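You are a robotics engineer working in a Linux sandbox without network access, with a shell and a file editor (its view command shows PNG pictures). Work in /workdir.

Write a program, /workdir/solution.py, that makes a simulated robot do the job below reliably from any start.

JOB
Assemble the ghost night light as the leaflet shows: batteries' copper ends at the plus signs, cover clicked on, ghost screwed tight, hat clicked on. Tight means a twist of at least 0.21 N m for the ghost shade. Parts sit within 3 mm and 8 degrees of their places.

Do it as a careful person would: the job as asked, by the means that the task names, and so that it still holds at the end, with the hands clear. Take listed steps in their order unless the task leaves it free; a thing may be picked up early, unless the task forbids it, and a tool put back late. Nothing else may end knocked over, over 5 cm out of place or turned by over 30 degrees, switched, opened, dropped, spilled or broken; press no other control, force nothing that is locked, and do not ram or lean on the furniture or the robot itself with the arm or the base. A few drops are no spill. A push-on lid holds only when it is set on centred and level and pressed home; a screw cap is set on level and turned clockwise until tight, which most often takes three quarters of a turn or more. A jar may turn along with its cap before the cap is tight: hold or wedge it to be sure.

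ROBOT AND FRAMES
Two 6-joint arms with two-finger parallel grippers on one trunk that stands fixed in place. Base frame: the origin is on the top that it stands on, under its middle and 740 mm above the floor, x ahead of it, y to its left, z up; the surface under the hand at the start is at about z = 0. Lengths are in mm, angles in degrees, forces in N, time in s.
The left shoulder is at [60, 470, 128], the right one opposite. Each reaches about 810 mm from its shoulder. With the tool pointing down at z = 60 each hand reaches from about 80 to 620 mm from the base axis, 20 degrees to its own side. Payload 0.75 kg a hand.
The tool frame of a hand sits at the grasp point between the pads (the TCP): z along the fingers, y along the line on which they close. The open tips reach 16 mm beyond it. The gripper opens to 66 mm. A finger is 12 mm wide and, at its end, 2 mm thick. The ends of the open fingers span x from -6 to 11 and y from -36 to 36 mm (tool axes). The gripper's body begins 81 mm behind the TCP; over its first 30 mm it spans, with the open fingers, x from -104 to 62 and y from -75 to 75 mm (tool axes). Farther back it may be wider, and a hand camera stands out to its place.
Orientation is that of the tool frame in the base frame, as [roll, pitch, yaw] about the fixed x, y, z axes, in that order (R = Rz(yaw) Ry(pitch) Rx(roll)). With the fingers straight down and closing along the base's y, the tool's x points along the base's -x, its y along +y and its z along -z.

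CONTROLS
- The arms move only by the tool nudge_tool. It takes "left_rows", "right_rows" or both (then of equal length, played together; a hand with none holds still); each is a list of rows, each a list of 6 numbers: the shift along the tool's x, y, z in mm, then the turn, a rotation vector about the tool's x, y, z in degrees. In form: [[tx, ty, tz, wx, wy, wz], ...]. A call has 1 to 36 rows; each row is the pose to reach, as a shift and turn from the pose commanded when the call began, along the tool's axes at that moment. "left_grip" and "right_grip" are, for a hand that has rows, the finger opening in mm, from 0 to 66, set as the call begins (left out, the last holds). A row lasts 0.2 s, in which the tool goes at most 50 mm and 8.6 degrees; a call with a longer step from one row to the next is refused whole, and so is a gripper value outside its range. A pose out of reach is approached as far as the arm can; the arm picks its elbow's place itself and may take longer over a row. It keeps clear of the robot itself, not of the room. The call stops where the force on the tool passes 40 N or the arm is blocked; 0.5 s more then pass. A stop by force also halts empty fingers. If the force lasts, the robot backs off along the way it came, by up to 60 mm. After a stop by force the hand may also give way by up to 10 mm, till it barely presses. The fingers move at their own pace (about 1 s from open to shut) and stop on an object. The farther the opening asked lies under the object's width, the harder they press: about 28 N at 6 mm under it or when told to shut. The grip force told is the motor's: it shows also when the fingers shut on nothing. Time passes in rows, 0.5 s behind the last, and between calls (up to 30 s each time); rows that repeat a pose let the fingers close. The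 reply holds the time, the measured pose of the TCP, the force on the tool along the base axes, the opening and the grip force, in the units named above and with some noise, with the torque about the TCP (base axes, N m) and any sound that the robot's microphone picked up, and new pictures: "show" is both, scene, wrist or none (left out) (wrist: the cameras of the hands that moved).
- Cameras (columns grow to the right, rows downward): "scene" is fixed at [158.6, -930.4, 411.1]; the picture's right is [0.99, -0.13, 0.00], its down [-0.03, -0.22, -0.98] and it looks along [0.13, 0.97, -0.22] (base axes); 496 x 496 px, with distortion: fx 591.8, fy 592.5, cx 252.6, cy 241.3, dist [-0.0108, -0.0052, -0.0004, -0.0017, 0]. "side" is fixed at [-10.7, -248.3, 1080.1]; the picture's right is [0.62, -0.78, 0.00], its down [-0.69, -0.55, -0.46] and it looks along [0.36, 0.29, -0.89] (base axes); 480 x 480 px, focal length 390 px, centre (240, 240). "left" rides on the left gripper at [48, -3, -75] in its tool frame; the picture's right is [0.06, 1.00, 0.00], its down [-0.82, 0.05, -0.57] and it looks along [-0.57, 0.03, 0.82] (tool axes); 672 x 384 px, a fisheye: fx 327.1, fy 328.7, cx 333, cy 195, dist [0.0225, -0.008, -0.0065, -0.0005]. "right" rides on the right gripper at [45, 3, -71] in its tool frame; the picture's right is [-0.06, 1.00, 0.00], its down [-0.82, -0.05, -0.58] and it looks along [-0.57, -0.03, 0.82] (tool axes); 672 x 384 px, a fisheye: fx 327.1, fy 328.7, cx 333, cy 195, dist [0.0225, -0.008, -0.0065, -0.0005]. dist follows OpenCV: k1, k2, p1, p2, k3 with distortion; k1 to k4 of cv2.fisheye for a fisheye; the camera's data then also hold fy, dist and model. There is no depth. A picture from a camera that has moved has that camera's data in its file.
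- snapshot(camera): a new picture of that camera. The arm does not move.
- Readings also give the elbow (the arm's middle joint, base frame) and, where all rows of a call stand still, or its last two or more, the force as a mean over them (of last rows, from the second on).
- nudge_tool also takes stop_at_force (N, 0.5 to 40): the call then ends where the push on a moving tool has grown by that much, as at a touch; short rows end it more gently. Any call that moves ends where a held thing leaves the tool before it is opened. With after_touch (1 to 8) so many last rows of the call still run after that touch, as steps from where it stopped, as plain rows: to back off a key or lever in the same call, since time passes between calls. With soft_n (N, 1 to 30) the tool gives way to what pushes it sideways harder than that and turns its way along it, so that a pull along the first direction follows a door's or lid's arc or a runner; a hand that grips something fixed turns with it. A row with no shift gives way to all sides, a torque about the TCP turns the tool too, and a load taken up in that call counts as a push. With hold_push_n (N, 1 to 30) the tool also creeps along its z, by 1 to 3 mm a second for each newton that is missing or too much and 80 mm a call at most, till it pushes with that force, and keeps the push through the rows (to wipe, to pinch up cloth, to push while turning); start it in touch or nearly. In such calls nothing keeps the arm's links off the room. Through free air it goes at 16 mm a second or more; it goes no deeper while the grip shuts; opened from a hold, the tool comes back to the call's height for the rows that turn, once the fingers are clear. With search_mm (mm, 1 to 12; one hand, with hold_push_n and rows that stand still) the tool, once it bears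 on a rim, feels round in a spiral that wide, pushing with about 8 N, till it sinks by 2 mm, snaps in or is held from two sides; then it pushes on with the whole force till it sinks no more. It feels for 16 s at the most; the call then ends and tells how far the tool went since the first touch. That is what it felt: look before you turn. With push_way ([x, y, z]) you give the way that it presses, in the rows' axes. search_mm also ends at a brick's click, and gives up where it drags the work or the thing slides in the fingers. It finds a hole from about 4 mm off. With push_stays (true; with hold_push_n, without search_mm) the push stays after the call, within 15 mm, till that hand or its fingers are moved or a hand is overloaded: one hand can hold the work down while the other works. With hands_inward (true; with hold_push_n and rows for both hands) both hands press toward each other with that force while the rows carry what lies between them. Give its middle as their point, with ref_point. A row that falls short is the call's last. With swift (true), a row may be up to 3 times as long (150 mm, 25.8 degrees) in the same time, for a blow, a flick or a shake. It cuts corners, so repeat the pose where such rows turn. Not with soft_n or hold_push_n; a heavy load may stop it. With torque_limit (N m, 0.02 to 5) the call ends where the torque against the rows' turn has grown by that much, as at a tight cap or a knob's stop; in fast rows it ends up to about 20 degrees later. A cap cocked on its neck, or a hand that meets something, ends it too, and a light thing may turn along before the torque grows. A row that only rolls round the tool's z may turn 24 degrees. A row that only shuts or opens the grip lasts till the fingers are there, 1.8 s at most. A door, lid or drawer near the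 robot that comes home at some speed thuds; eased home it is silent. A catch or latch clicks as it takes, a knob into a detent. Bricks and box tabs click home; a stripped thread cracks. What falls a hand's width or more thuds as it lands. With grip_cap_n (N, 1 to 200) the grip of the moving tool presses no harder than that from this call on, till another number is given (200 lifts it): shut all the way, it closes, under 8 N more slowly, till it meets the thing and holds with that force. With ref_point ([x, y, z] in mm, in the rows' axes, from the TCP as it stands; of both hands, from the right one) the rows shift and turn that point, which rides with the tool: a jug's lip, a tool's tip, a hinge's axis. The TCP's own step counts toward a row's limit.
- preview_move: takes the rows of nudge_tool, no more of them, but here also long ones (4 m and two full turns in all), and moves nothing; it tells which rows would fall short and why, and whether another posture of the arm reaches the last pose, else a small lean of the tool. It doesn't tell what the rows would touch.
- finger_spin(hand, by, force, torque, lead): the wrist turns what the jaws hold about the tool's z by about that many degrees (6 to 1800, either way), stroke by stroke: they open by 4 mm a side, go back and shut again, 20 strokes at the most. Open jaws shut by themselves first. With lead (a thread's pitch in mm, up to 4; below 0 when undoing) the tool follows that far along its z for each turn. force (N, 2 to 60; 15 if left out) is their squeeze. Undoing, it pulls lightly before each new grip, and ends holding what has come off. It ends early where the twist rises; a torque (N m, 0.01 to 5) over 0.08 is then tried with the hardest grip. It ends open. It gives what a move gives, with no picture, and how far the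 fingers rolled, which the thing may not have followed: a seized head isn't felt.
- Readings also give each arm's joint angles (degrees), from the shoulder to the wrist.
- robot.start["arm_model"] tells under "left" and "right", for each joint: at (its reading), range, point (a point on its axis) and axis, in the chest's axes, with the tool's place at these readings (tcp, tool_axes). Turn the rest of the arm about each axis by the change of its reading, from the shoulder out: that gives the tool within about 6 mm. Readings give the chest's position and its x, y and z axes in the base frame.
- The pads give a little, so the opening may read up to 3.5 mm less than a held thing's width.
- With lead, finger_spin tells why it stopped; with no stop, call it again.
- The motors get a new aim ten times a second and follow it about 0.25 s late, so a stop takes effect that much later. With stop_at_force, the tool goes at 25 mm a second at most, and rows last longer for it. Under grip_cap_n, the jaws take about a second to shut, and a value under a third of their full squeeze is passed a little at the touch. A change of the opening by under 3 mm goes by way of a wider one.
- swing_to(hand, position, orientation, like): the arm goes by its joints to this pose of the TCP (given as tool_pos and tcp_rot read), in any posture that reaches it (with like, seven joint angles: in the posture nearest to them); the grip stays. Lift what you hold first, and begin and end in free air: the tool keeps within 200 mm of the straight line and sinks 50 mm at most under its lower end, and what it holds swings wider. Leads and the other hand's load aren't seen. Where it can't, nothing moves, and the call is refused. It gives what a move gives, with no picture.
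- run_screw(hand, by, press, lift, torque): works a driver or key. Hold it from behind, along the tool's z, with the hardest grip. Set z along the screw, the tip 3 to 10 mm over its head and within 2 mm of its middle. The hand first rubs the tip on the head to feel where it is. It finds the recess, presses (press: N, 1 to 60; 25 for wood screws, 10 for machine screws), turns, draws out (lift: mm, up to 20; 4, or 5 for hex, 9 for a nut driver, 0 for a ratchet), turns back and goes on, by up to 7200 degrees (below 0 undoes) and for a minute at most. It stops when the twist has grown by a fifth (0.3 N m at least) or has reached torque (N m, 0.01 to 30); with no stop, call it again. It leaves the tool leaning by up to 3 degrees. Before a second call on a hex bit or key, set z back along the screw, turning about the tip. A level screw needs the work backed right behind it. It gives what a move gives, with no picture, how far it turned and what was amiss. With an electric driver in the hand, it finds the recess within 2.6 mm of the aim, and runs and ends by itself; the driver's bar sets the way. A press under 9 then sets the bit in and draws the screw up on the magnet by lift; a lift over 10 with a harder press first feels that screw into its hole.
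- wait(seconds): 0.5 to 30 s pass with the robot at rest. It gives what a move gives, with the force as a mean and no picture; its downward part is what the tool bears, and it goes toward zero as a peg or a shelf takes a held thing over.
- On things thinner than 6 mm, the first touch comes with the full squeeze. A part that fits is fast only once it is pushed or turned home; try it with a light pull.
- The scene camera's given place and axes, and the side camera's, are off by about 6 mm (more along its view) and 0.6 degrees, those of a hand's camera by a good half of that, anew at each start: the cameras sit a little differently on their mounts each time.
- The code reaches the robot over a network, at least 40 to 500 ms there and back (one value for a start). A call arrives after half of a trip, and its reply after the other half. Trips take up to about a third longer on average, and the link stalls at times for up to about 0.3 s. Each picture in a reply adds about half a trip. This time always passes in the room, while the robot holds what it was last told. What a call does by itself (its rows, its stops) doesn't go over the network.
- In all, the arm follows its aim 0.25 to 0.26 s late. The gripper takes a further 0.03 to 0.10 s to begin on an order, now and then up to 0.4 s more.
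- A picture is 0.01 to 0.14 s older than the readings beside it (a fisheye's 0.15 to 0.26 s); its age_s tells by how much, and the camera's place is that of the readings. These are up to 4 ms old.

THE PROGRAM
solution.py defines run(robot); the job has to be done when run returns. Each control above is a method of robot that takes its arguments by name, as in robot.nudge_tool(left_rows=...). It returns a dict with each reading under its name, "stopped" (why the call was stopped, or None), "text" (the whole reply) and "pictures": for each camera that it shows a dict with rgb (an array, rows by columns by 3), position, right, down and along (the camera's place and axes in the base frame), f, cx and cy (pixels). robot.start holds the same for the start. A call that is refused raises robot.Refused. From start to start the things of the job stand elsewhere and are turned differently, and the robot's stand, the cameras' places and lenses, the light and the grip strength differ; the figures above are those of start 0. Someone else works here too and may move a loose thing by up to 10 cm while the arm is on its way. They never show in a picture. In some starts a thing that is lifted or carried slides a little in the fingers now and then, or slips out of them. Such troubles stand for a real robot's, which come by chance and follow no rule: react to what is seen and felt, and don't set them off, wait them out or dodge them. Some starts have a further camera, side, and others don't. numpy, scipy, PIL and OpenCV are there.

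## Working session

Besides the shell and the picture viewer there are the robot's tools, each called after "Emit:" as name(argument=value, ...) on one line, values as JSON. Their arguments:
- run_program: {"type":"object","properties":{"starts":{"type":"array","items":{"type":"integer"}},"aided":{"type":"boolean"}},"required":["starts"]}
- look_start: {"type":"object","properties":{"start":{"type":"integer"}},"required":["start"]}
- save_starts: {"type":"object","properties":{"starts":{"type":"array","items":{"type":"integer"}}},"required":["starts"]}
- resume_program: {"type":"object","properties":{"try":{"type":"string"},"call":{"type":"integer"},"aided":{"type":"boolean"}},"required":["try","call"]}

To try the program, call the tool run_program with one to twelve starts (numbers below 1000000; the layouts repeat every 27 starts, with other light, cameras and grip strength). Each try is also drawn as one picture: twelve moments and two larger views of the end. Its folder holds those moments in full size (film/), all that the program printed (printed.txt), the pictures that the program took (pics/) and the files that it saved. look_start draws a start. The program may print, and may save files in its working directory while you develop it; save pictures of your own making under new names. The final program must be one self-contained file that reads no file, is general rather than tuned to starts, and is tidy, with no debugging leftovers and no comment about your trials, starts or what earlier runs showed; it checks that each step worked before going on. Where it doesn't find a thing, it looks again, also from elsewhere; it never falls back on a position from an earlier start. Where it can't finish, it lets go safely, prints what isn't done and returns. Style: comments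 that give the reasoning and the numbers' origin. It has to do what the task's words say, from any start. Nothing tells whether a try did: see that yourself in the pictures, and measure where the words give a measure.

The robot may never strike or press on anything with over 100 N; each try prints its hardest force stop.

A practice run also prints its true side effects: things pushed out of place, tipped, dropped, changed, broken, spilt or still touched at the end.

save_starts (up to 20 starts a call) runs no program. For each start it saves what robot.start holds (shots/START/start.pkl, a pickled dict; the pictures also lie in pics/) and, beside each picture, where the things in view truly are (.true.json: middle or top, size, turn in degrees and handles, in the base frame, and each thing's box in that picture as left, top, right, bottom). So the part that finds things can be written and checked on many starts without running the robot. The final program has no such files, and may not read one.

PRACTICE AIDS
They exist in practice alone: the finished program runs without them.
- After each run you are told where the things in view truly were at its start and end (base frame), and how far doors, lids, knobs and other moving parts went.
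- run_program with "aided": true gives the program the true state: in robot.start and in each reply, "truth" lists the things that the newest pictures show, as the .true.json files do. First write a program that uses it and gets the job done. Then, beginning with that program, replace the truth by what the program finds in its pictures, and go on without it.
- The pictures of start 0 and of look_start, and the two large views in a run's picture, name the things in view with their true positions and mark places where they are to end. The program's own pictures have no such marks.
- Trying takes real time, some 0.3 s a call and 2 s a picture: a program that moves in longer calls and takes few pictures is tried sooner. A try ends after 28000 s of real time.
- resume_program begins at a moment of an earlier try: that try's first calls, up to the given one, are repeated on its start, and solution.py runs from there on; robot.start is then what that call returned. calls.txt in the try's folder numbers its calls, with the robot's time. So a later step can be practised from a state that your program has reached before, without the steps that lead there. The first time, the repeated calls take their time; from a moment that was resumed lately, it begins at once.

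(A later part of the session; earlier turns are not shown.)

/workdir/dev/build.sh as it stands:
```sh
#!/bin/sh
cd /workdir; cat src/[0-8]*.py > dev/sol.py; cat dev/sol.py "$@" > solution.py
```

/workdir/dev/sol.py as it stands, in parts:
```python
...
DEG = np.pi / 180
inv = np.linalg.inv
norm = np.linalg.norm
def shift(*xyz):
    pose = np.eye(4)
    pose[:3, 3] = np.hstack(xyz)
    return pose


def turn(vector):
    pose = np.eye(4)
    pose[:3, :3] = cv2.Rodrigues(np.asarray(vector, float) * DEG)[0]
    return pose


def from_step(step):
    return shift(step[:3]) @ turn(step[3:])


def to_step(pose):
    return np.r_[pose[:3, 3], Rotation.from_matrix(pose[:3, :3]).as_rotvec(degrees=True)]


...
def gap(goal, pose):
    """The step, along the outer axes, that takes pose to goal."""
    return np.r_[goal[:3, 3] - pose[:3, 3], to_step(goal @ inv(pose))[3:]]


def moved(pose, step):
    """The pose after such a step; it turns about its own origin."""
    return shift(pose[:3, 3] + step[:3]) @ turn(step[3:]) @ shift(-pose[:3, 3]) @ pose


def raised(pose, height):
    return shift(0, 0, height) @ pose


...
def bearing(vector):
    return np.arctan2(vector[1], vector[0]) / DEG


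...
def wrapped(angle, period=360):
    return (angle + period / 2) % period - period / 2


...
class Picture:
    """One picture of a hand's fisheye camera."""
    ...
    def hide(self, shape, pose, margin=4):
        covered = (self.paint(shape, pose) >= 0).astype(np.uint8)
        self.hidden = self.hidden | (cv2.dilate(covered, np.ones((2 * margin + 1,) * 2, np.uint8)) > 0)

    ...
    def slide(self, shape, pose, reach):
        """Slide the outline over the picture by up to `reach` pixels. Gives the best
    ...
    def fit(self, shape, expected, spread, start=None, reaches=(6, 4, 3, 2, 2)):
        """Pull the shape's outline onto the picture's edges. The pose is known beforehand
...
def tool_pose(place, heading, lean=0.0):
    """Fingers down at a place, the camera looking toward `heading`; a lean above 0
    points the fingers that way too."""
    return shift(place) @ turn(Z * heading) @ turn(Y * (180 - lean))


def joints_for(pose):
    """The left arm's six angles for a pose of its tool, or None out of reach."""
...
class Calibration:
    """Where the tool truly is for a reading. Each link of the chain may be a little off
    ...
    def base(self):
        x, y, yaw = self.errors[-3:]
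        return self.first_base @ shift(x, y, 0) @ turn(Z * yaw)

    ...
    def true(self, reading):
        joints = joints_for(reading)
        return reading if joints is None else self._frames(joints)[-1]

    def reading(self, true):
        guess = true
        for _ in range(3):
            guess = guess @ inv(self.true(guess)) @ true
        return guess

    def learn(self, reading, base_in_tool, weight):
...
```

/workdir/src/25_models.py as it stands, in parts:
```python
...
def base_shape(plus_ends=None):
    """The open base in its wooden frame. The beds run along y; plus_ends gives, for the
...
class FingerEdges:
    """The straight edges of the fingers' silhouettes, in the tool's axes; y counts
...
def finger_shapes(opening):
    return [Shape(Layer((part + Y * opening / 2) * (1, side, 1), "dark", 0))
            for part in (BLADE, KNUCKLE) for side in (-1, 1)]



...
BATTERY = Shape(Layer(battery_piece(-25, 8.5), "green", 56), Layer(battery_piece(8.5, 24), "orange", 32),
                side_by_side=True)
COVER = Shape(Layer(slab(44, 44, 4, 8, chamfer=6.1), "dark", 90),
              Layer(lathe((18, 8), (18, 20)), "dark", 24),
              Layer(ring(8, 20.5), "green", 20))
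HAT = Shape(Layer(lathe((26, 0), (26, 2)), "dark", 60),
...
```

View /tmp/m.png

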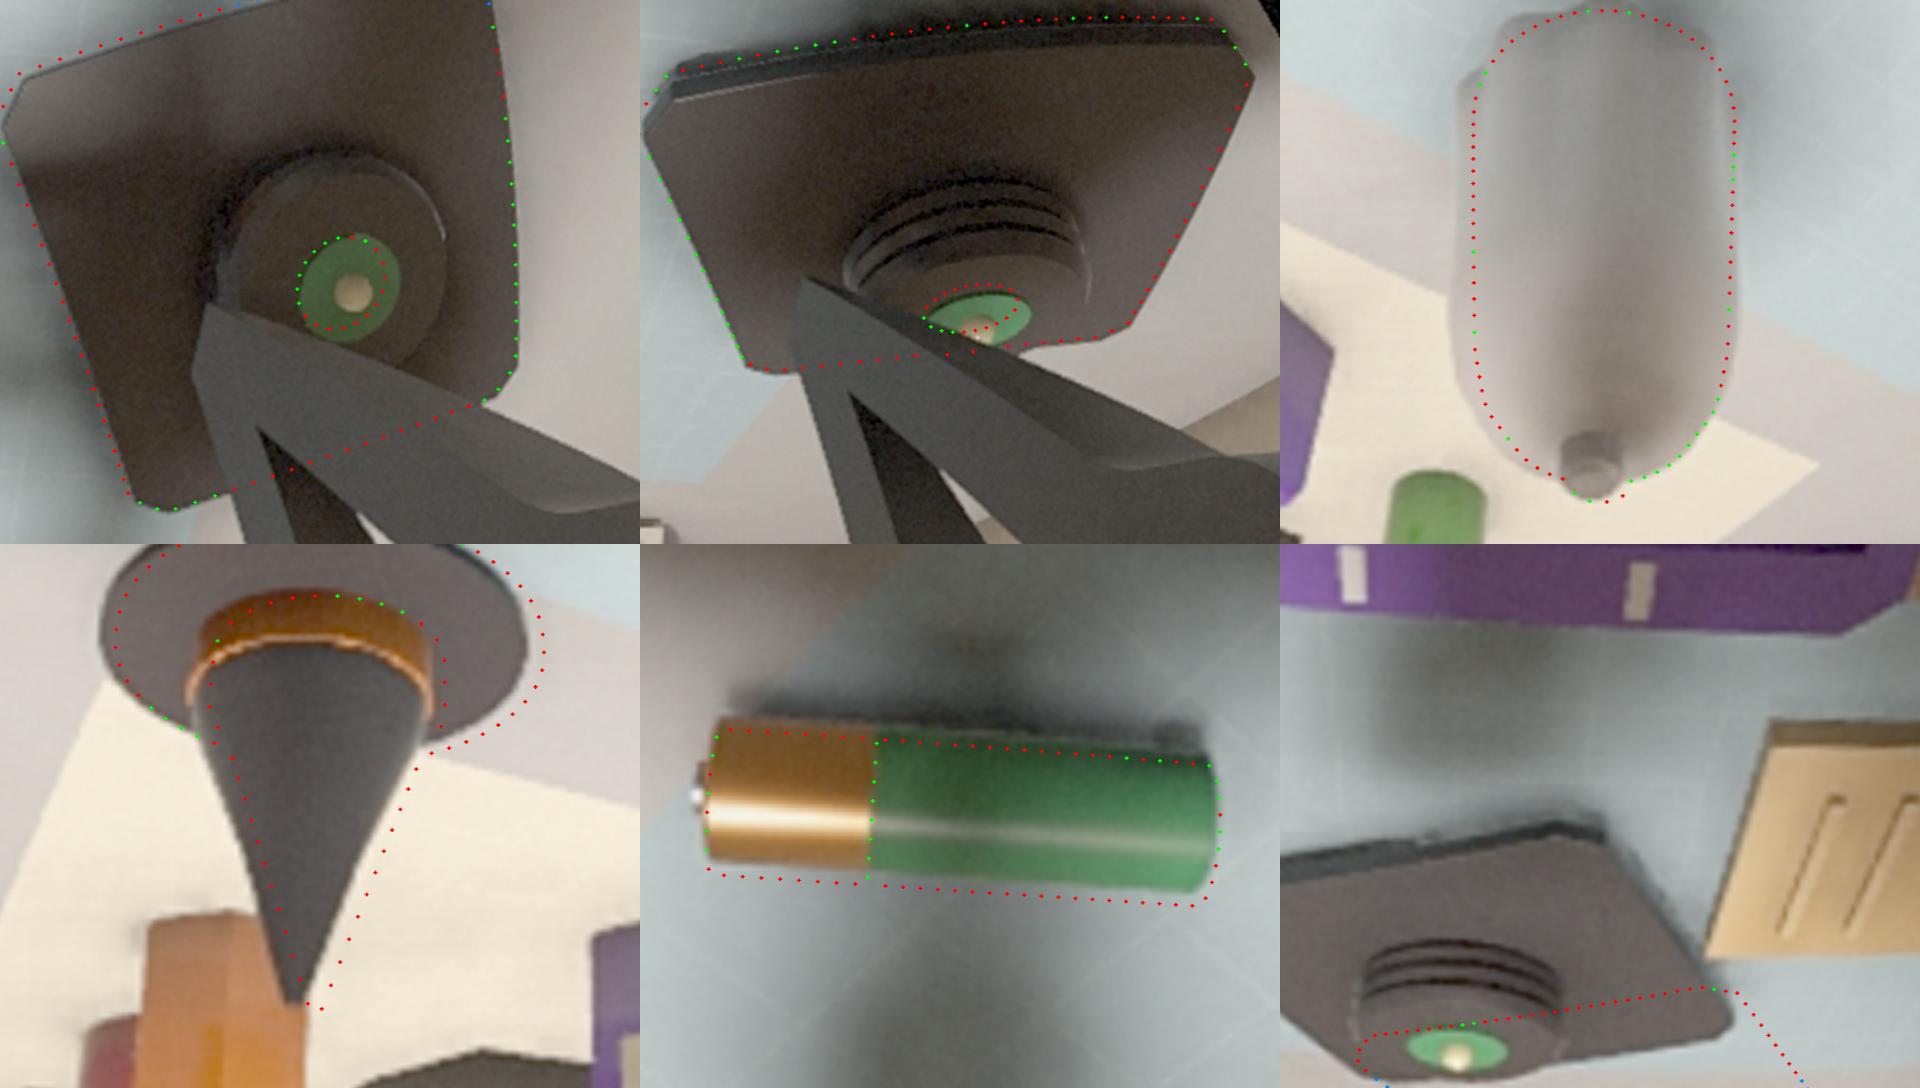

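```bash
cd /workdir; cat > src/50_hand.py <<'E'
# ------------------------------------------------------------------ the hand

TIP = 16.0
PAD_X = 2.0
WIDE_OPEN = 66.0


def read_pose(reply, side):
    pose = shift(reply[side + "_tool_pos"])
    pose[:3, :3] = Rotation.from_euler("xyz", reply[side + "_tcp_rot"], degrees=True).as_matrix()
    return pose


def camera_pose(data):
    pose = shift(data["position"])
    pose[:3, :3] = Rotation.from_matrix(np.c_[data["right"], data["down"], data["along"]]).as_matrix()
    return pose


def between(start, end, pace, roll=None):
    """Poses from start to end, `pace` mm and 7.5 degrees apart at most (a row may turn 8.6).
    `roll` is roughly how far the tool turns about its z, which may be the long way round."""
    relative = inv(start) @ end
    spin = np.arctan2(relative[1, 0] - relative[0, 1], relative[0, 0] + relative[1, 1]) / DEG
    if roll is not None:
        spin = roll + wrapped(spin - roll)
    swing = to_step(relative @ turn(Z * -spin))
    count = int(max(norm(swing[:3]) / pace, np.hypot(norm(swing[3:]), spin) / 7.5)) + 1
    return [start @ from_step(swing * part) @ turn(Z * spin * part) for part in np.arange(1, count + 1) / count]


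class Hand:
    """The left hand with its camera. Its methods take true poses. Rows count from the
    pose last commanded, which no reply tells, so it is kept here as `aim`."""

    def __init__(self, robot):
        self.robot = robot
        self.calibration = Calibration()
        self.take(robot.start)
        self.aim = self.reading
        self.given_mount = inv(self.reading) @ camera_pose(robot.start["pictures"]["left"])
        self.mount = self.given_mount

    def take(self, reply):
        self.reply = reply
        self.reading = read_pose(reply, "left")
        self.opening = reply["left_grip_width"]
        return reply

    @property
    def pose(self):
        return self.calibration.true(self.reading)

    def look(self, fingers_hidden=True):
        data = self.robot.snapshot(camera="left")["pictures"]["left"]
        self.reading = camera_pose(data) @ inv(self.given_mount)
        picture = Picture(data)
        picture.reading, picture.pose = self.reading, self.pose @ self.mount
        for shape in finger_shapes(self.opening) if fingers_hidden else ():
            picture.hide(shape, inv(self.mount))
        return picture

    def send(self, aims, grip=None, **options):
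        """Command these poses, a row each. False if the robot stopped on the way."""
        if grip is not None:
            options["left_grip"] = float(np.clip(grip, 0, WIDE_OPEN))
        for first in range(0, len(aims), 36):
            part = aims[first:first + 36]
            rows = [to_step(inv(self.aim) @ aim).tolist() for aim in part]
            if self.take(self.robot.nudge_tool(left_rows=rows, **options))["stopped"]:
                self.aim = self.reading
                return False
            self.aim = part[-1]
            options.pop("left_grip", None)
        return True

    def travel(self, *poses, pace=35.0, **options):
        """Pass through poses. Two rows at rest at the end let the arm catch up."""
        aims = [self.aim]
        for pose in poses:
            goal = self.calibration.reading(pose)
            ends = joints_for(aims[-1]), joints_for(goal)
            roll = None if any(end is None for end in ends) else (ends[1] - ends[0]) @ (1, 0, 0, -0.5, 0, -1)
            aims += between(aims[-1], goal, pace, roll)
        return self.send(aims[1:] + aims[-1:] * 2, **options)

    def nudge(self, step, pace=8.0, **options):
        """Move the aim by a step along the base's axes, so that the joints' lag carries over."""
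        aims = between(self.aim, moved(self.aim, np.asarray(step, float)), pace)
        return self.send(aims + aims[-1:], **options)

    def settle(self, goal, point=np.zeros(3), within=0.5, height_within=1.5, tries=7):
        """Work off the lag of the soft joints till a point of the tool is where goal has it."""
        for _ in range(tries):
            miss = gap(goal @ shift(point), self.pose @ shift(point))
            if norm(miss[:2]) < within and abs(miss[2]) < height_within and norm(miss[3:]) < 1.5 * within:
                return True
            if not self.nudge(gap(goal, self.pose)):
                break
        return False

    def grip(self, opening, **options):
        """Set the fingers. The aim goes to where the hand is, else the joints would creep on."""
        self.send([self.reading] * 5, grip=opening, **options)
        return self.opening


E
cat > dev/trace.py <<'E'

# ---- dev tracing
import pickle as _pk
np.set_printoptions(precision=1,suppress=True,linewidth=200)
_LOG=open('log.txt','w');_PICS=[]
def log(*a): print(*a,file=_LOG,flush=True)
class Spy:
    def __init__(s,robot): s.r=robot;s.start=robot.start;s.Refused=robot.Refused;s.n=0
    def __getattr__(s,name):
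        def f(**k):
            r=getattr(s.r,name)(**k);s.n+=1
            if name=='snapshot': return r
            o={a:b for a,b in k.items() if not a.endswith('rows')}
            extra={a:b for a,b in r.items() if a not in s.start and a not in('left_mean force','right_mean force') and 'joints allow' not in a}
            if 'left_tool_pos' in r:
                log('  #%d t%.0f'%(s.n,r['time']),name[:5],np.array(k['left_rows'][-1]) if 'left_rows' in k else '',o or '','@',r['left_tool_pos'],'F',np.round(r['left_ft_force']).astype(int),'Mz',r['left_moment'][2],'g',r['left_grip_width'],r['left_gripper_force'],r['stopped'] or '',extra or '')
            return r
        return f
_look=Hand.look
def _l(s,*a,**k):
    p=_look(s,*a,**k);p.index=len(_PICS);_PICS.append(dict(call=s.robot.n,reading=p.reading,pose=p.pose,mount=s.mount,opening=s.opening,fits=[]));return p
Hand.look=_l
_fit=Picture.fit
def _f(s,shape,expected,spread,*a,**k):
    F=_fit(s,shape,expected,spread,*a,**k)
    name=next((n for n,v in globals().items() if v is shape),'FINGERS' if isinstance(shape,FingerEdges) else 'base')
    if hasattr(s,'index'):_PICS[s.index]['fits'].append((name,expected,F.pose,F.match,F.seen))
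    return F
Picture.fit=_f
def dump(): _pk.dump(_PICS,open('pics.pkl','wb'))
E
cat > dev/x4.py <<'E'
def truth(H,name): return [t for t in H.reply['truth'] if t['name']==name]
def tpose(t,z): return shift(t['centre'][:2],z)@turn(Z*t['yaw'])
def tr(H,name): log('TRUTH',[(t['centre'],t['yaw'],t['tilt'],t['foot_top_z']) for t in truth(H,name)])
S=base_shape((-1,-1))
def see_base(H,p,base,S=S,reach=12):
    sc,T=p.slide(S,inv(p.pose)@base,reach);F=p.fit(S,T,[10,10,10,3,3,3],T,(8,6,4,3,2,2))
    if F.match>.7:H.calibration.learn(p.reading,H.mount@F.pose,F.weight)
    log('base',p.index,gap(p.pose@F.pose,base),round(F.match,2),round(F.seen,2));p.pose=H.pose@H.mount
    F=p.fit(S,inv(p.pose)@H.calibration.base,[2,2,1,.2,.2,1],F.pose,(3,2))
    return p.pose@F.pose
def see(H,shape,T0,spread,reach=20):
    p=H.look();sc,T=p.slide(shape,inv(p.pose)@T0,reach);F=p.fit(shape,inv(p.pose)@T0,spread,T,(8,6,4,3,2,2));log('see',p.index,gap(p.pose@F.pose,T0),round(F.match,2),round(F.seen,2))
    return p.pose@F.pose,p
def prep(robot):
    H=Hand(robot);b=truth(H,'night light base')[0];base=shift(b['centre'][:2],0)
    for i,(hd,ln,d) in enumerate(((0,-20,(0,0,170)),(-90,-20,(0,0,150)),(-160,-10,(10,10,140)),(40,0,(-25,-25,140)))):
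        H.travel(tool_pose(base[:3,3]+d,hd,ln))
        if i==0:
            p=H.look(False);F=FingerEdges(H.opening);sc,T=p.slide(F,inv(H.mount),40);f=p.fit(F,inv(H.mount),[4,4,4,.2,.2,.2],T,(20,14,10,6,4,2,2));H.mount=inv(f.pose);log('mount',f.match,gap(H.mount,H.given_mount))
        see_base(H,H.look(),base,reach=40);base=H.calibration.base
    return H
def pick(H,shape,T,hd,z,opening,spread,up=30):
    G=lambda T:tool_pose((*T[:2,3],z),hd(T))@shift(-PAD_X,0,0)
    H.travel(raised(H.pose,140-H.pose[2,3]),raised(G(T),140-z),raised(G(T),up+30),grip=opening)
    T,p=see(H,shape,T,spread,50)
    H.settle(raised(G(T),up),within=1,height_within=5)
    T,p=see(H,shape,T,spread)
    H.settle(raised(G(T),10),within=.7,height_within=3);H.settle(G(T),within=.8,height_within=1)
    T,p=see(H,shape,T,spread,6)
    H.grip(0);held=inv(H.pose)@T;log('held',to_step(turn(Y*180)@held))
    H.travel(raised(H.pose,60),pace=15)
    T,p=see(H,shape,H.pose@held,[2,2,2,4,4,4],10);held=inv(H.pose)@T;log('held',to_step(turn(Y*180)@held))
    return held
def hover(H,shape,held,local,up,S=S,high=130):
    goal=H.calibration.base@local@inv(held)
    H.travel(raised(H.pose,high-H.pose[2,3]),raised(goal,high-goal[2,3]),raised(goal,up[0]))
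    for u in up[1:]:
        T,p=see(H,shape,H.pose@held,[1,1,1,2,2,2],6);held=inv(H.pose)@T;log('held',to_step(turn(Y*180)@held))
        p.hide(shape,inv(H.mount)@held);base=see_base(H,p,H.calibration.base,S);goal=base@local@inv(held)
        log('settle',H.settle(raised(goal,u),held[:3,3],height_within=3),gap(H.pose@held,goal@held))
    return goal,held
def batteries(H):
    for t,x in zip(truth(H,'green battery'),(-15,15)):
        held=pick(H,BATTERY,tpose(t,7.2),lambda T:wrapped(bearing(T[:,0])+45,180)-45,18.5,34,[8,8,1.5,.01,1,10])
        goal,held=hover(H,BATTERY,held,shift(x,0,14)@turn(Z*-90),(50,28,20));tr(H,'green battery')
        for k in range(10):
            e=gap(goal,H.pose);e[2]=-4
            H.nudge(e);log('down',gap(H.pose,goal));tr(H,'green battery')
            if H.reply['left_ft_force'][2]>24:break
        H.look();H.grip(22);H.look();H.travel(raised(H.pose,60),pace=10);H.look();tr(H,'green battery')
def main(robot):
    H=prep(robot);batteries(H)
def run(robot):
    try: main(Spy(robot))
    finally: dump()
E
sed -i 's/slab(44, 44, 4, 8, chamfer=6.1)/slab(44, 44, 0, 5, chamfer=6.1)/; s/lathe((18, 8), (18, 20))/lathe((20, 5), (20, 20))/; s/ring(8, 20.5)/ring(9, 22)/' src/25_models.py
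dev/build.sh dev/trace.py dev/x4.py
```

```text
(no output)
```

Emit:
run_program(starts=[3], aided=true)

```text
start 3: the program ran to its end; ended at 98 s after 88 calls; force stops 0; side effects: none; picture: runs/007_start3/film.png
truly, at the start (base frame, mm): green battery middle [456.0, 156.0, 7.0], turned -13.0 degrees; green battery middle [188.0, 236.0, 7.0], turned -114.0 degrees; bulb cover middle [309.0, 464.0, 11.0], turned 179.0 degrees; ghost shade middle [406.0, -14.0, 48.0], turned -78.0 degrees; witch hat middle [186.0, 158.0, 23.0], turned -143.0 degrees; eyeball stopper middle [261.0, -359.0, 25.0], turned -90.0 degrees; potion stand middle [366.0, -297.0, 10.0], turned -90.0 degrees; pumpkin stopper middle [261.0, -315.0, 26.0], turned -90.0 degrees; leaflet middle [645.0, -297.0, 133.0], turned -90.0 degrees; oval potion bottle middle [261.0, -212.0, 35.0], turned -110.0 degrees; round potion bottle middle [416.0, -132.0, 35.0], turned -70.0 degrees; night light base middle [361.0, 183.0, 15.0], turned -90.0 degrees; six-sided potion bottle middle [261.0, -137.0, 35.0], turned -75.0 degrees; square potion bottle middle [341.0, -92.0, 35.0], turned -115.0 degrees
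truly, at the end (base frame, mm): green battery middle [345.0, 183.0, 16.0], turned -90.0 degrees; green battery middle [375.0, 183.0, 16.0], turned -88.0 degrees; bulb cover middle [309.0, 464.0, 11.0], turned 179.0 degrees; ghost shade middle [406.0, -14.0, 48.0], turned -78.0 degrees; witch hat middle [186.0, 158.0, 23.0], turned -143.0 degrees; night light base middle [360.0, 183.0, 15.0], turned -90.0 degrees; eyeball stopper middle [261.0, -359.0, 25.0], turned -90.0 degrees; potion stand middle [366.0, -297.0, 10.0], turned -90.0 degrees; pumpkin stopper middle [261.0, -315.0, 26.0], turned -90.0 degrees; square potion bottle middle [341.0, -92.0, 35.0], turned -115.0 degrees; leaflet middle [663.0, 152.0, 133.0], turned -86.0 degrees; leaflet middle [645.0, -297.0, 133.0], turned -90.0 degrees; round potion bottle middle [416.0, -132.0, 35.0], turned -70.0 degrees; oval potion bottle middle [261.0, -212.0, 35.0], turned -110.0 degrees; six-sided potion bottle middle [261.0, -137.0, 35.0], turned -75.0 degrees
```

```bash
cd /workdir; sed 's/  */ /g; s/\.0\b//g' runs/007_start3/log.txt | cut -c1-260 | head -75
```

```text
 #1 t3 nudge [ -12.3 -244.8 135.7 0.2 19.5 0. ] @ [360.4, 186.4, 170.8] F [-16 12 -6] Mz 0.06 g 65.9 0.1 
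mount 1 [ 1.6 -0.5 -1. -0.1 -0.2 0. ]
base 1 [ 0.1 4.5 -0.7 1.2 0.6 0.5] 1 1
 #4 t7 nudge [ -9.2 0.9 17.8 -31.4 1.1 83.8] @ [365.1, 183.5, 154.1] F [ 2 -2 4] Mz 0.09 g 65.9 0.1 
base 2 [-0.4 -1.3 -0.5 0. -0.9 -0.2] 1 1
 #6 t10 nudge [ 5.3 7.8 13.8 -18.5 -9. 66.6] @ [372.5, 192, 128.6] F [ 11 -14 2] Mz 0.1 g 65.9 0.1 
base 3 [-0.6 -0.3 0.2 -0.2 -0.4 -0.1] 1 0.99
 #8 t16 nudge [-44. 19.7 -8.3 -14.3 -2.7 159.6] @ [336.4, 161.7, 138.9] F [-10 12 -4] Mz -0.08 g 65.9 0 
base 4 [ 0.8 0.4 0.1 0.1 -0.2 0.1] 0.99 0.98
 #10 t20 nudge [-90. -82.2 61.1 -0.2 -0. 53.1] {'left_grip': 34} @ [460.1, 154.8, 82.5] F [ 3 -3 6] Mz 0.04 g 34 0.1 
see 5 [ 2.1 -1.1 -4.9 -0.2 -1. -0.3] 0.94 1
 #12 t22 nudge [-0.3 1.2 34.6 0.4 0.4 0.5] @ [461, 157.8, 49.2] F [ 3 -3 6] Mz 0.02 g 34 0 
 #13 t22 nudge [ 0.2 -1.5 1.4 -0. 0.4 -0. ] @ [459.9, 157.4, 44.9] F [-8 6 2] Mz 0 g 34 0 
 #14 t24 nudge [-0.7 -0.8 -2.9 -0.1 -0.1 0.1] @ [458.9, 158.1, 45.1] F [-18 14 -1] Mz -0.01 g 34 0.1 
 #15 t24 nudge [-1.8 -1.2 -2.8 0.1 -0.5 0.1] @ [460, 157.6, 46.3] F [-16 13 -1] Mz -0.02 g 34 0 
 #16 t25 nudge [-0.7 -1. -1.6 0.4 -0.2 -0.4] @ [459.8, 156.1, 47.2] F [-16 12 -1] Mz -0.06 g 34 0.1 
see 6 [ 1.3 -0.7 -1.4 -0.3 -1.3 0.1] 0.87 1
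 #18 t27 nudge [-1.8 0.2 19.1 -0. -0.2 -0.3] @ [464.7, 152.1, 34.3] F [ 5 -3 6] Mz -0.04 g 34 0 
 #19 t28 nudge [ 3.6 3. 6.5 -0.5 0.9 0.1] @ [462.6, 156.4, 28.5] F [ 3 -2 5] Mz 0.01 g 34 0.1 
 #20 t29 nudge [ 0.7 -0.7 0.7 0.2 0.3 0.1] @ [461.4, 155.9, 25.7] F [-5 4 2] Mz 0.03 g 34 0 
 #21 t30 nudge [-0.5 -0.1 7.9 -0. -0.2 0.1] @ [461.4, 156.2, 19.4] F [ 4 -4 6] Mz 0 g 34 0 
 #22 t31 nudge [-0.4 -0.3 1.6 -0. -0.1 0.1] @ [461.3, 155.9, 18.4] F [ 5 -2 6] Mz 0.01 g 34 0 
see 7 [-0.9 0.1 3. -0.2 -0.9 -0. ] 0.86 1
 #24 t33 nudge [-2. -0.4 -5.1 -0.2 -0.1 -0. ] {'left_grip': 0} @ [462.2, 157.2, 17.8] F [0 0 3] Mz 0 g 13.2 24.2 
held [ -3. -1.6 -14.5 -0.4 -3.3 -0.1]
 #25 t34 nudge [ 0.1 2.2 -59.4 -0.4 -0.2 -0. ] @ [459.6, 160.9, 56.4] F [ -2 2 -10] Mz -0.02 g 13.2 24 
see 8 [ 1.2 1.6 -1.5 -0.2 0.3 0.3] 0.85 0.68
held [ -2.4 0.2 -15.8 -0.6 -3.1 0.2]
 #27 t39 nudge [119.1 -1.3 -0.5 -2.7 1.7 77.6] @ [347, 178.8, 84.5] F [ 2 -3 6] Mz 0.03 g 13.2 23.5 
see 9 [-0.8 2.3 4.2 1.8 0.1 -0.9] 0.8 0.66
held [ -5.4 0.4 -11.7 -0.8 -1.3 -0.8]
base 9 [ 0.2 -0.2 -0.1 0.2 0.1 0. ] 0.99 0.52
 #29 t40 nudge [-3. -0.9 31.4 0.6 -1.9 -0.7] @ [347.3, 178.7, 52.3] F [ 2 -3 5] Mz -0.01 g 13.2 24.2 
 #30 t41 nudge [-1.1 -1.8 -0.6 0. -0.1 -0.2] @ [346.8, 178.7, 51.9] F [ 4 -2 6] Mz -0.03 g 13.2 23.8 
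 #31 t42 nudge [-1.1 -1.3 -0.9 0. -0.1 -0.3] @ [345.4, 178, 51.1] F [ 5 -5 4] Mz -0.02 g 13.2 24 
settle True [-0.2 0.4 26.3 -0.1 0.2 0.1]
see 10 [-0.7 0. 1. 1.4 -0. 1. ] 0.83 0.68
held [ -5.9 0.6 -10.6 -0.7 0. 0.1]
base 10 [-0. -0.4 0. -0.3 -0.1 0.1] 0.97 0.48
 #33 t44 nudge [-0.6 0.6 7. -0.3 -1.5 0.9] @ [344.4, 175.9, 45.5] F [ 2 -4 5] Mz -0.01 g 13.2 23.5 
 #34 t45 nudge [ 1.3 0.7 1.6 0.1 -0.1 0. ] @ [345.2, 177.5, 43.6] F [ 2 -4 6] Mz -0.02 g 13.2 23.8 
settle True [ 0.1 0.3 19.7 -0.2 0.1 0. ]
TRUTH [([345, 182, 33], -90, 7, [25, 41]), ([188, 236, 7], -114, 0, [0, 15])]
 #35 t46 nudge [-0.3 -0.2 4. -0.1 0.2 0. ] @ [345.5, 176.9, 41.8] F [ 3 -2 7] Mz 0.03 g 13.2 24.2 
down [ 0.4 -0.3 17.9 -0.4 -0. 0. ]
TRUTH [([345, 182, 31], -90, 7, [23, 39]), ([188, 236, 7], -114, 0, [0, 15])]
 #36 t46 nudge [ 0.2 -0.5 4. 0. 0.4 0. ] @ [345.6, 177.8, 36] F [0 0 4] Mz -0.01 g 13.2 23.7 
down [ 0.5 0.6 12.1 0.1 -0.1 0. ]
TRUTH [([345, 183, 26], -90, 7, [17, 34]), ([188, 236, 7], -114, 0, [0, 15])]
 #37 t47 nudge [-0.7 -0.6 4. 0.1 -0.1 0. ] @ [345.7, 177.6, 33.4] F [ 3 -2 7] Mz 0.02 g 13.2 24 
down [ 0.6 0.4 9.5 0.1 -0.3 -0.1]
TRUTH [([345, 183, 23], -90, 7, [15, 31]), ([188, 236, 7], -114, 0, [0, 15])]
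 #38 t48 nudge [-0.5 -0.6 4. 0.3 -0.1 -0.1] @ [346.1, 177.5, 31.5] F [ 3 -1 10] Mz 0 g 13.2 24.3 
down [ 1. 0.3 7.6 -0.1 -0.2 0. ]
TRUTH [([346, 182, 21], -90, 7, [13, 29]), ([188, 236, 7], -114, 0, [0, 15])]
 #39 t49 nudge [-0.4 -1. 4. 0.2 0.1 0. ] @ [346.1, 177.6, 27.8] F [ 3 -1 10] Mz 0.02 g 13.2 24 {'heard': 'snap'}
down [ 1. 0.4 3.9 -0.2 -0.2 0. ]
TRUTH [([346, 182, 17], -90, 7, [9, 25]), ([188, 236, 7], -114, 0, [0, 15])]
 #40 t50 nudge [-0.5 -1. 4. 0.2 0.2 0. ] @ [346.1, 177.5, 26.6] F [-1 4 14] Mz -0.04 g 13.2 23.8 
down [ 1. 0.3 2.7 -0.2 -0.2 0.1]
TRUTH [([346, 182, 16], -90, 7, [8, 24]), ([188, 236, 7], -114, 0, [0, 15])]
 #41 t51 nudge [-0.4 -1. 4. 0.2 0.2 0.1] @ [346.2, 177.3, 26.1] F [-5 8 17] Mz 0.04 g 13.2 24.1 
down [ 1.1 0.1 2.2 -0.4 -0.2 0. ]
TRUTH [([346, 182, 16], -90, 8, [8, 24]), ([188, 236, 7], -114, 0, [0, 15])]
 #42 t52 nudge [-0.2 -1.1 4. 0.2 0.4 0. ] @ [346.1, 176.8, 24.1] F [ 1 3 22] Mz 0.02 g 13.2 23.8 
down [ 1.1 -0.4 0.2 -0.5 -0.1 0. ]
TRUTH [([346, 182, 16], -90, 9, [8, 24]), ([188, 236, 7], -114, 0, [0, 15])]
 #43 t53 nudge [ 0.3 -1. 4. 0.1 0.5 0. ] @ [346.4, 176.4, 22.2] F [ 2 5 22] Mz 0.08 g 13.2 23.8 
down [ 1.4 -0.8 -1.7 -0.4 -0.1 -0. ]
TRUTH [([346, 182, 16], -90, 10, [7, 24]), ([188, 236, 7], -114, 0, [0, 15])]
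 #44 t54 nudge [ 0.7 -1.3 4. 0.1 0.4 -0.1] @ [346.2, 176.4, 21] F [ 1 6 25] Mz 0.03 g 13.2 24 
down [ 1.1 -0.8 -2.9 -0.1 -0.4 0.1]
TRUTH [([346, 182, 16], -90, 10, [7, 24]), ([188, 236, 7], -114, 0, [0, 15])]
 #46 t56 nudge [ -0.8 9.7 -20.7 -2.4 -1.3 -0.4] {'left_grip': 22} @ [347.2, 177.1, 21.3] F [-4 7 0] Mz 0.01 g 21.8 0 
 #48 t58 nudge [ 1.7 2.5 -60.6 -0.4 0.5 -0.1] @ [344.6, 180.5, 65.4] F [ 0 2 -9] Mz -0.03 g 22.3 0 
```

```bash
cd /workdir && ls . src dev runs && cat src/10_geometry.py src/20_shapes.py src/25_models.py
```

```text
.:
dev
pics
py
runs
shots
solution.py
src
start0

dev:
build.sh
cal1.pkl
cal2.pkl
cal5.pkl
calib5.py
cam.py
fingerfit.py
kin.py
mont.py
off.py
sol.py
summ.py
t.py
trace.py
x1.py
x2.py
x3.py
x4.py
xlib.py

runs:
003_start26
004_start0
005_start0
005_start1
005_start10
005_start3
005_start5
006_start10
006_start12
007_start3

src:
10_geometry.py
20_shapes.py
25_models.py
30_picture.py
40_kin.py
50_hand.py
import cv2
import numpy as np
from scipy.spatial.transform import Rotation

# ------------------------------------------------------------------ geometry
# Poses are 4 x 4 matrices in mm. A "step" is six numbers: a shift in mm and a
# rotation vector in degrees.

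X, Y, Z = np.eye(3)
DEG = np.pi / 180
inv = np.linalg.inv
norm = np.linalg.norm


def shift(*xyz):
    pose = np.eye(4)
    pose[:3, 3] = np.hstack(xyz)
    return pose


def turn(vector):
    pose = np.eye(4)
    pose[:3, :3] = cv2.Rodrigues(np.asarray(vector, float) * DEG)[0]
    return pose


def from_step(step):
    return shift(step[:3]) @ turn(step[3:])


def to_step(pose):
    return np.r_[pose[:3, 3], Rotation.from_matrix(pose[:3, :3]).as_rotvec(degrees=True)]


def carry(pose, points):
    return np.asarray(points, float) @ pose[:3, :3].T + pose[:3, 3]


def gap(goal, pose):
    """The step, along the outer axes, that takes pose to goal."""
    return np.r_[goal[:3, 3] - pose[:3, 3], to_step(goal @ inv(pose))[3:]]


def moved(pose, step):
    """The pose after such a step; it turns about its own origin."""
    return shift(pose[:3, 3] + step[:3]) @ turn(step[3:]) @ shift(-pose[:3, 3]) @ pose


def raised(pose, height):
    return shift(0, 0, height) @ pose


def tilt_of(pose):
    return np.arccos(np.clip(pose[2, 2], -1, 1)) / DEG


def bearing(vector):
    return np.arctan2(vector[1], vector[0]) / DEG


def unit(vectors):
    return vectors / (norm(vectors, axis=-1, keepdims=True) + 1e-12)


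def wrapped(angle, period=360):
    return (angle + period / 2) % period - period / 2


# -------------------------------------------------------------------- shapes
# A thing is a stack of convex layers. Each layer has a colour, and each colour
# a mix of log R, G, B that is higher inside the layer than round it. Differences
# of logarithms don't depend on the lamp's strength or the camera's colour cast.

CONTRASTS = {
    "dark": (-0.33, -0.33, -0.33),
    "hollow": (-0.33, -0.33, -0.33),
    "purple": (0.35, -0.8, 0.45),
    "wood": (0.7, 0.0, -0.7),
    "orange": (0.7, 0.0, -0.7),
    "green": (-0.55, 0.8, -0.35),
    "mark": (0.0, 1.0, -0.3),
    "white": (0.6, 0.25, 0.15),
}
COLOURS = list(CONTRASTS)
# Shaded white is darker than the table and lit white is brighter: either sign counts.
EITHER_WAY = COLOURS.index("white")


def ring(radius, z, count=48):
    angle = np.arange(count) * 2 * np.pi / count
    return np.c_[radius * np.cos(angle), radius * np.sin(angle), np.full(count, z)]


def lathe(*profile):
    return np.vstack([ring(radius, z) for radius, z in profile])


def slab(half_x, half_y, *heights, chamfer=0.0, at=(0, 0)):
    corners = {(half_x - chamfer, half_y), (half_x, half_y - chamfer)}
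    return np.array([(at[0] + sx * x, at[1] + sy * y, z) for x, y in sorted(corners)
                     for sx in (-1, 1) for sy in (-1, 1) for z in heights], float)


class Layer:
    """A convex piece. Its outline is sampled `count` times, or at its own points if
    count is None; `keep` picks the samples that really show as edges."""

    def __init__(self, points, colour, count, keep=None):
        self.points, self.colour, self.count, self.keep = points, colour, count, keep


class Shape:
    """Layers in the order in which they hide one another, the top one last."""

    def __init__(self, *layers, side_by_side=False):
        self.layers, self.side_by_side = layers, side_by_side
        self.points = np.vstack([layer.points for layer in layers])
        self.middle = (self.points.min(0) + self.points.max(0)) / 2

    def rims(self, eye):
        """Each layer with its silhouette's corners, anticlockwise as seen from eye,
        and the projection that was used for them."""
        along = unit(self.middle - eye)
        right = unit(np.cross(along, X if abs(along[0]) < 0.8 else Y))
        axes = np.c_[right, np.cross(right, along), along]

        def flat(points):
            seen = (points - eye) @ axes
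            return (seen[:, :2] / seen[:, 2:] * 300).astype(np.float32)

        layers = self.layers
        if self.side_by_side:
            joint = layers[0].points[:, 0].max()
            layers = layers if eye[0] > joint else layers[::-1]
        return [(layer, layer.points[cv2.convexHull(flat(layer.points), returnPoints=False)[:, 0]])
                for layer in layers], flat

    def outline(self, eye):
        """Edge points in sight from eye, their directions and their colours' numbers."""
        rims, flat = self.rims(eye)
        polygons = [flat(rim) for _, rim in rims]
        found = []
        for i, (layer, rim) in enumerate(rims):
            if layer.count is None:
                points = layer.points
                ways = np.roll(points, -1, 0) - np.roll(points, 1, 0)
            else:
                points, ways = along_polygon(rim, polygons[i], layer.count)
            keep = layer.keep(points, eye) if layer.keep else np.ones(len(points), bool)
            spots = flat(points)
            for j, (other, _) in enumerate(rims):
                if j > i or (j < i and other.colour == layer.colour and not layer.keep):
                    keep &= depth_inside(polygons[j], spots) < -0.7
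            found.append((points[keep], unit(ways[keep]), np.full(keep.sum(), COLOURS.index(layer.colour))))
        return [np.concatenate(column) for column in zip(*found)]


def along_polygon(corners, seen, count):
    """Points on a closed polygon, evenly spread over its length as seen."""
    sides = np.roll(corners, -1, 0) - corners
    lengths = norm(np.roll(seen, -1, 0) - seen, axis=1) + 1e-9
    ends = np.cumsum(lengths)
    at = (np.arange(count) + 0.5) / max(count, 1) * ends[-1]
    side = np.searchsorted(ends, at)
    return corners[side] + sides[side] * (1 - (ends[side] - at) / lengths[side])[:, None], sides[side]


def depth_inside(polygon, spots):
    """How far spots lie inside an anticlockwise convex polygon (below 0: outside)."""
    sides = unit(np.roll(polygon, -1, 0) - polygon)
    away = spots[:, None] - polygon
    return (sides[:, 0] * away[..., 1] - sides[:, 1] * away[..., 0]).min(1, initial=np.inf)


# The kit's sizes, in mm, measured in the hand camera's pictures.
BASE_TOP = 30.0
BED_X, SIGN_Y = 15.0, 37.6
BATTERY_RADIUS = 7.2

FRAME = Layer(slab(57, 57, 0, 12.3), "wood", 72)


def base_shape(plus_ends=None):
    """The open base in its wooden frame. The beds run along y; plus_ends gives, for the
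    bed at -x and the one at +x, the sign of y at the plus sign."""
    layers = [FRAME,
              Layer(slab(44, 44, 12, BASE_TOP, chamfer=6.1), "purple", 80, lambda p, eye: p[:, 2] > 14),
              Layer(slab(37.9, 31, BASE_TOP), "hollow", 56, far_wall_shows)]
    for x, end in zip((-BED_X, BED_X), plus_ends or ()):
        layers += [Layer(slab(1.4, 4.2, 30.6, at=(x, -end * SIGN_Y)), "mark", 10),
                   Layer(slab(1.4, 4.2, 30.6, at=(x, end * SIGN_Y)), "orange", 10),
                   Layer(slab(4.2, 1.4, 30.6, at=(x, end * SIGN_Y)), "orange", 10)]
    return Shape(*layers)


def far_wall_shows(points, eye):
    """The hollow is surely darker than the rim only where its wall faces the camera."""
    outward = np.trunc(points[:, :2] / (37.8, 30.9))
    return ((points[:, :2] - eye[:2]) * outward).sum(1) > 0.08 * eye[2]


class FingerEdges:
    """The straight edges of the fingers' silhouettes, in the tool's axes; y counts
    outward from a pad. Triangulated from pictures at several openings."""

    LINES = [((-25.8, 6.77, -50.6), (-1.4, -0.1, 15.2), 24), ((-1.4, -0.1, 15.2), (7.7, -0.2, 14.9), 5),
             ((7.56, 1.61, 17.4), (18.32, 24.14, -35.6), 20)]
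    middle = np.zeros(3)

    def __init__(self, opening):
        self.opening = opening

    def outline(self, eye):
        points, ways = [], []
        for side in (-1, 1):
            for start, end, count in self.LINES:
                start, end = (np.add(point, Y * self.opening / 2) * (1, side, 1) for point in (start, end))
                points.append(np.linspace(start, end, count + 4)[2:-2])
                ways.append(np.tile(unit(start - end) * side, (count, 1)))
        points = np.vstack(points)
        return points, np.vstack(ways), np.full(len(points), COLOURS.index("dark"))


BLADE = np.array([(-1.4, 0, 15.2), (7.7, 0, 15.2), (7.7, 2, 16), (18.3, 24, -35.6), (19.5, 5, -38.5),
                  (-25.8, 6.8, -50.6), (-30, 8, -63), (22, 8, -65), (20, 30, -61)])
KNUCKLE = np.array([(x, y, z) for x, z in ((18.5, -35.5), (23.5, -41.5), (27, -47.5), (26, -54), (20, -70), (0, -68))
                    for y in (7, 27.5)])


def finger_shapes(opening):
    return [Shape(Layer((part + Y * opening / 2) * (1, side, 1), "dark", 0))
            for part in (BLADE, KNUCKLE) for side in (-1, 1)]



def battery_piece(start, end):
    return carry(turn(Y * 90), lathe((BATTERY_RADIUS, start), (BATTERY_RADIUS, end)))


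# A battery lies along its x, the copper end toward +x. The other parts stand on their origin.
BATTERY = Shape(Layer(battery_piece(-25, 8.5), "green", 56), Layer(battery_piece(8.5, 24), "orange", 32),
                side_by_side=True)
COVER = Shape(Layer(slab(44, 44, 0, 5, chamfer=6.1), "dark", 90),
              Layer(lathe((20, 5), (20, 20)), "dark", 24),
              Layer(ring(9, 22), "green", 20))
HAT = Shape(Layer(lathe((26, 0), (26, 2)), "dark", 60),
            Layer(lathe((14, 2), (14, 9)), "orange", 30),
            Layer(lathe((13, 9), (0.5, 46)), "dark", 40))
GHOST = Shape(Layer(lathe((29, 0), (22, 68), (20, 77), (15, 85), (6, 90)), "white", 90),
              Layer(lathe((4.5, 90), (4.5, 96)), "white", 12))
```

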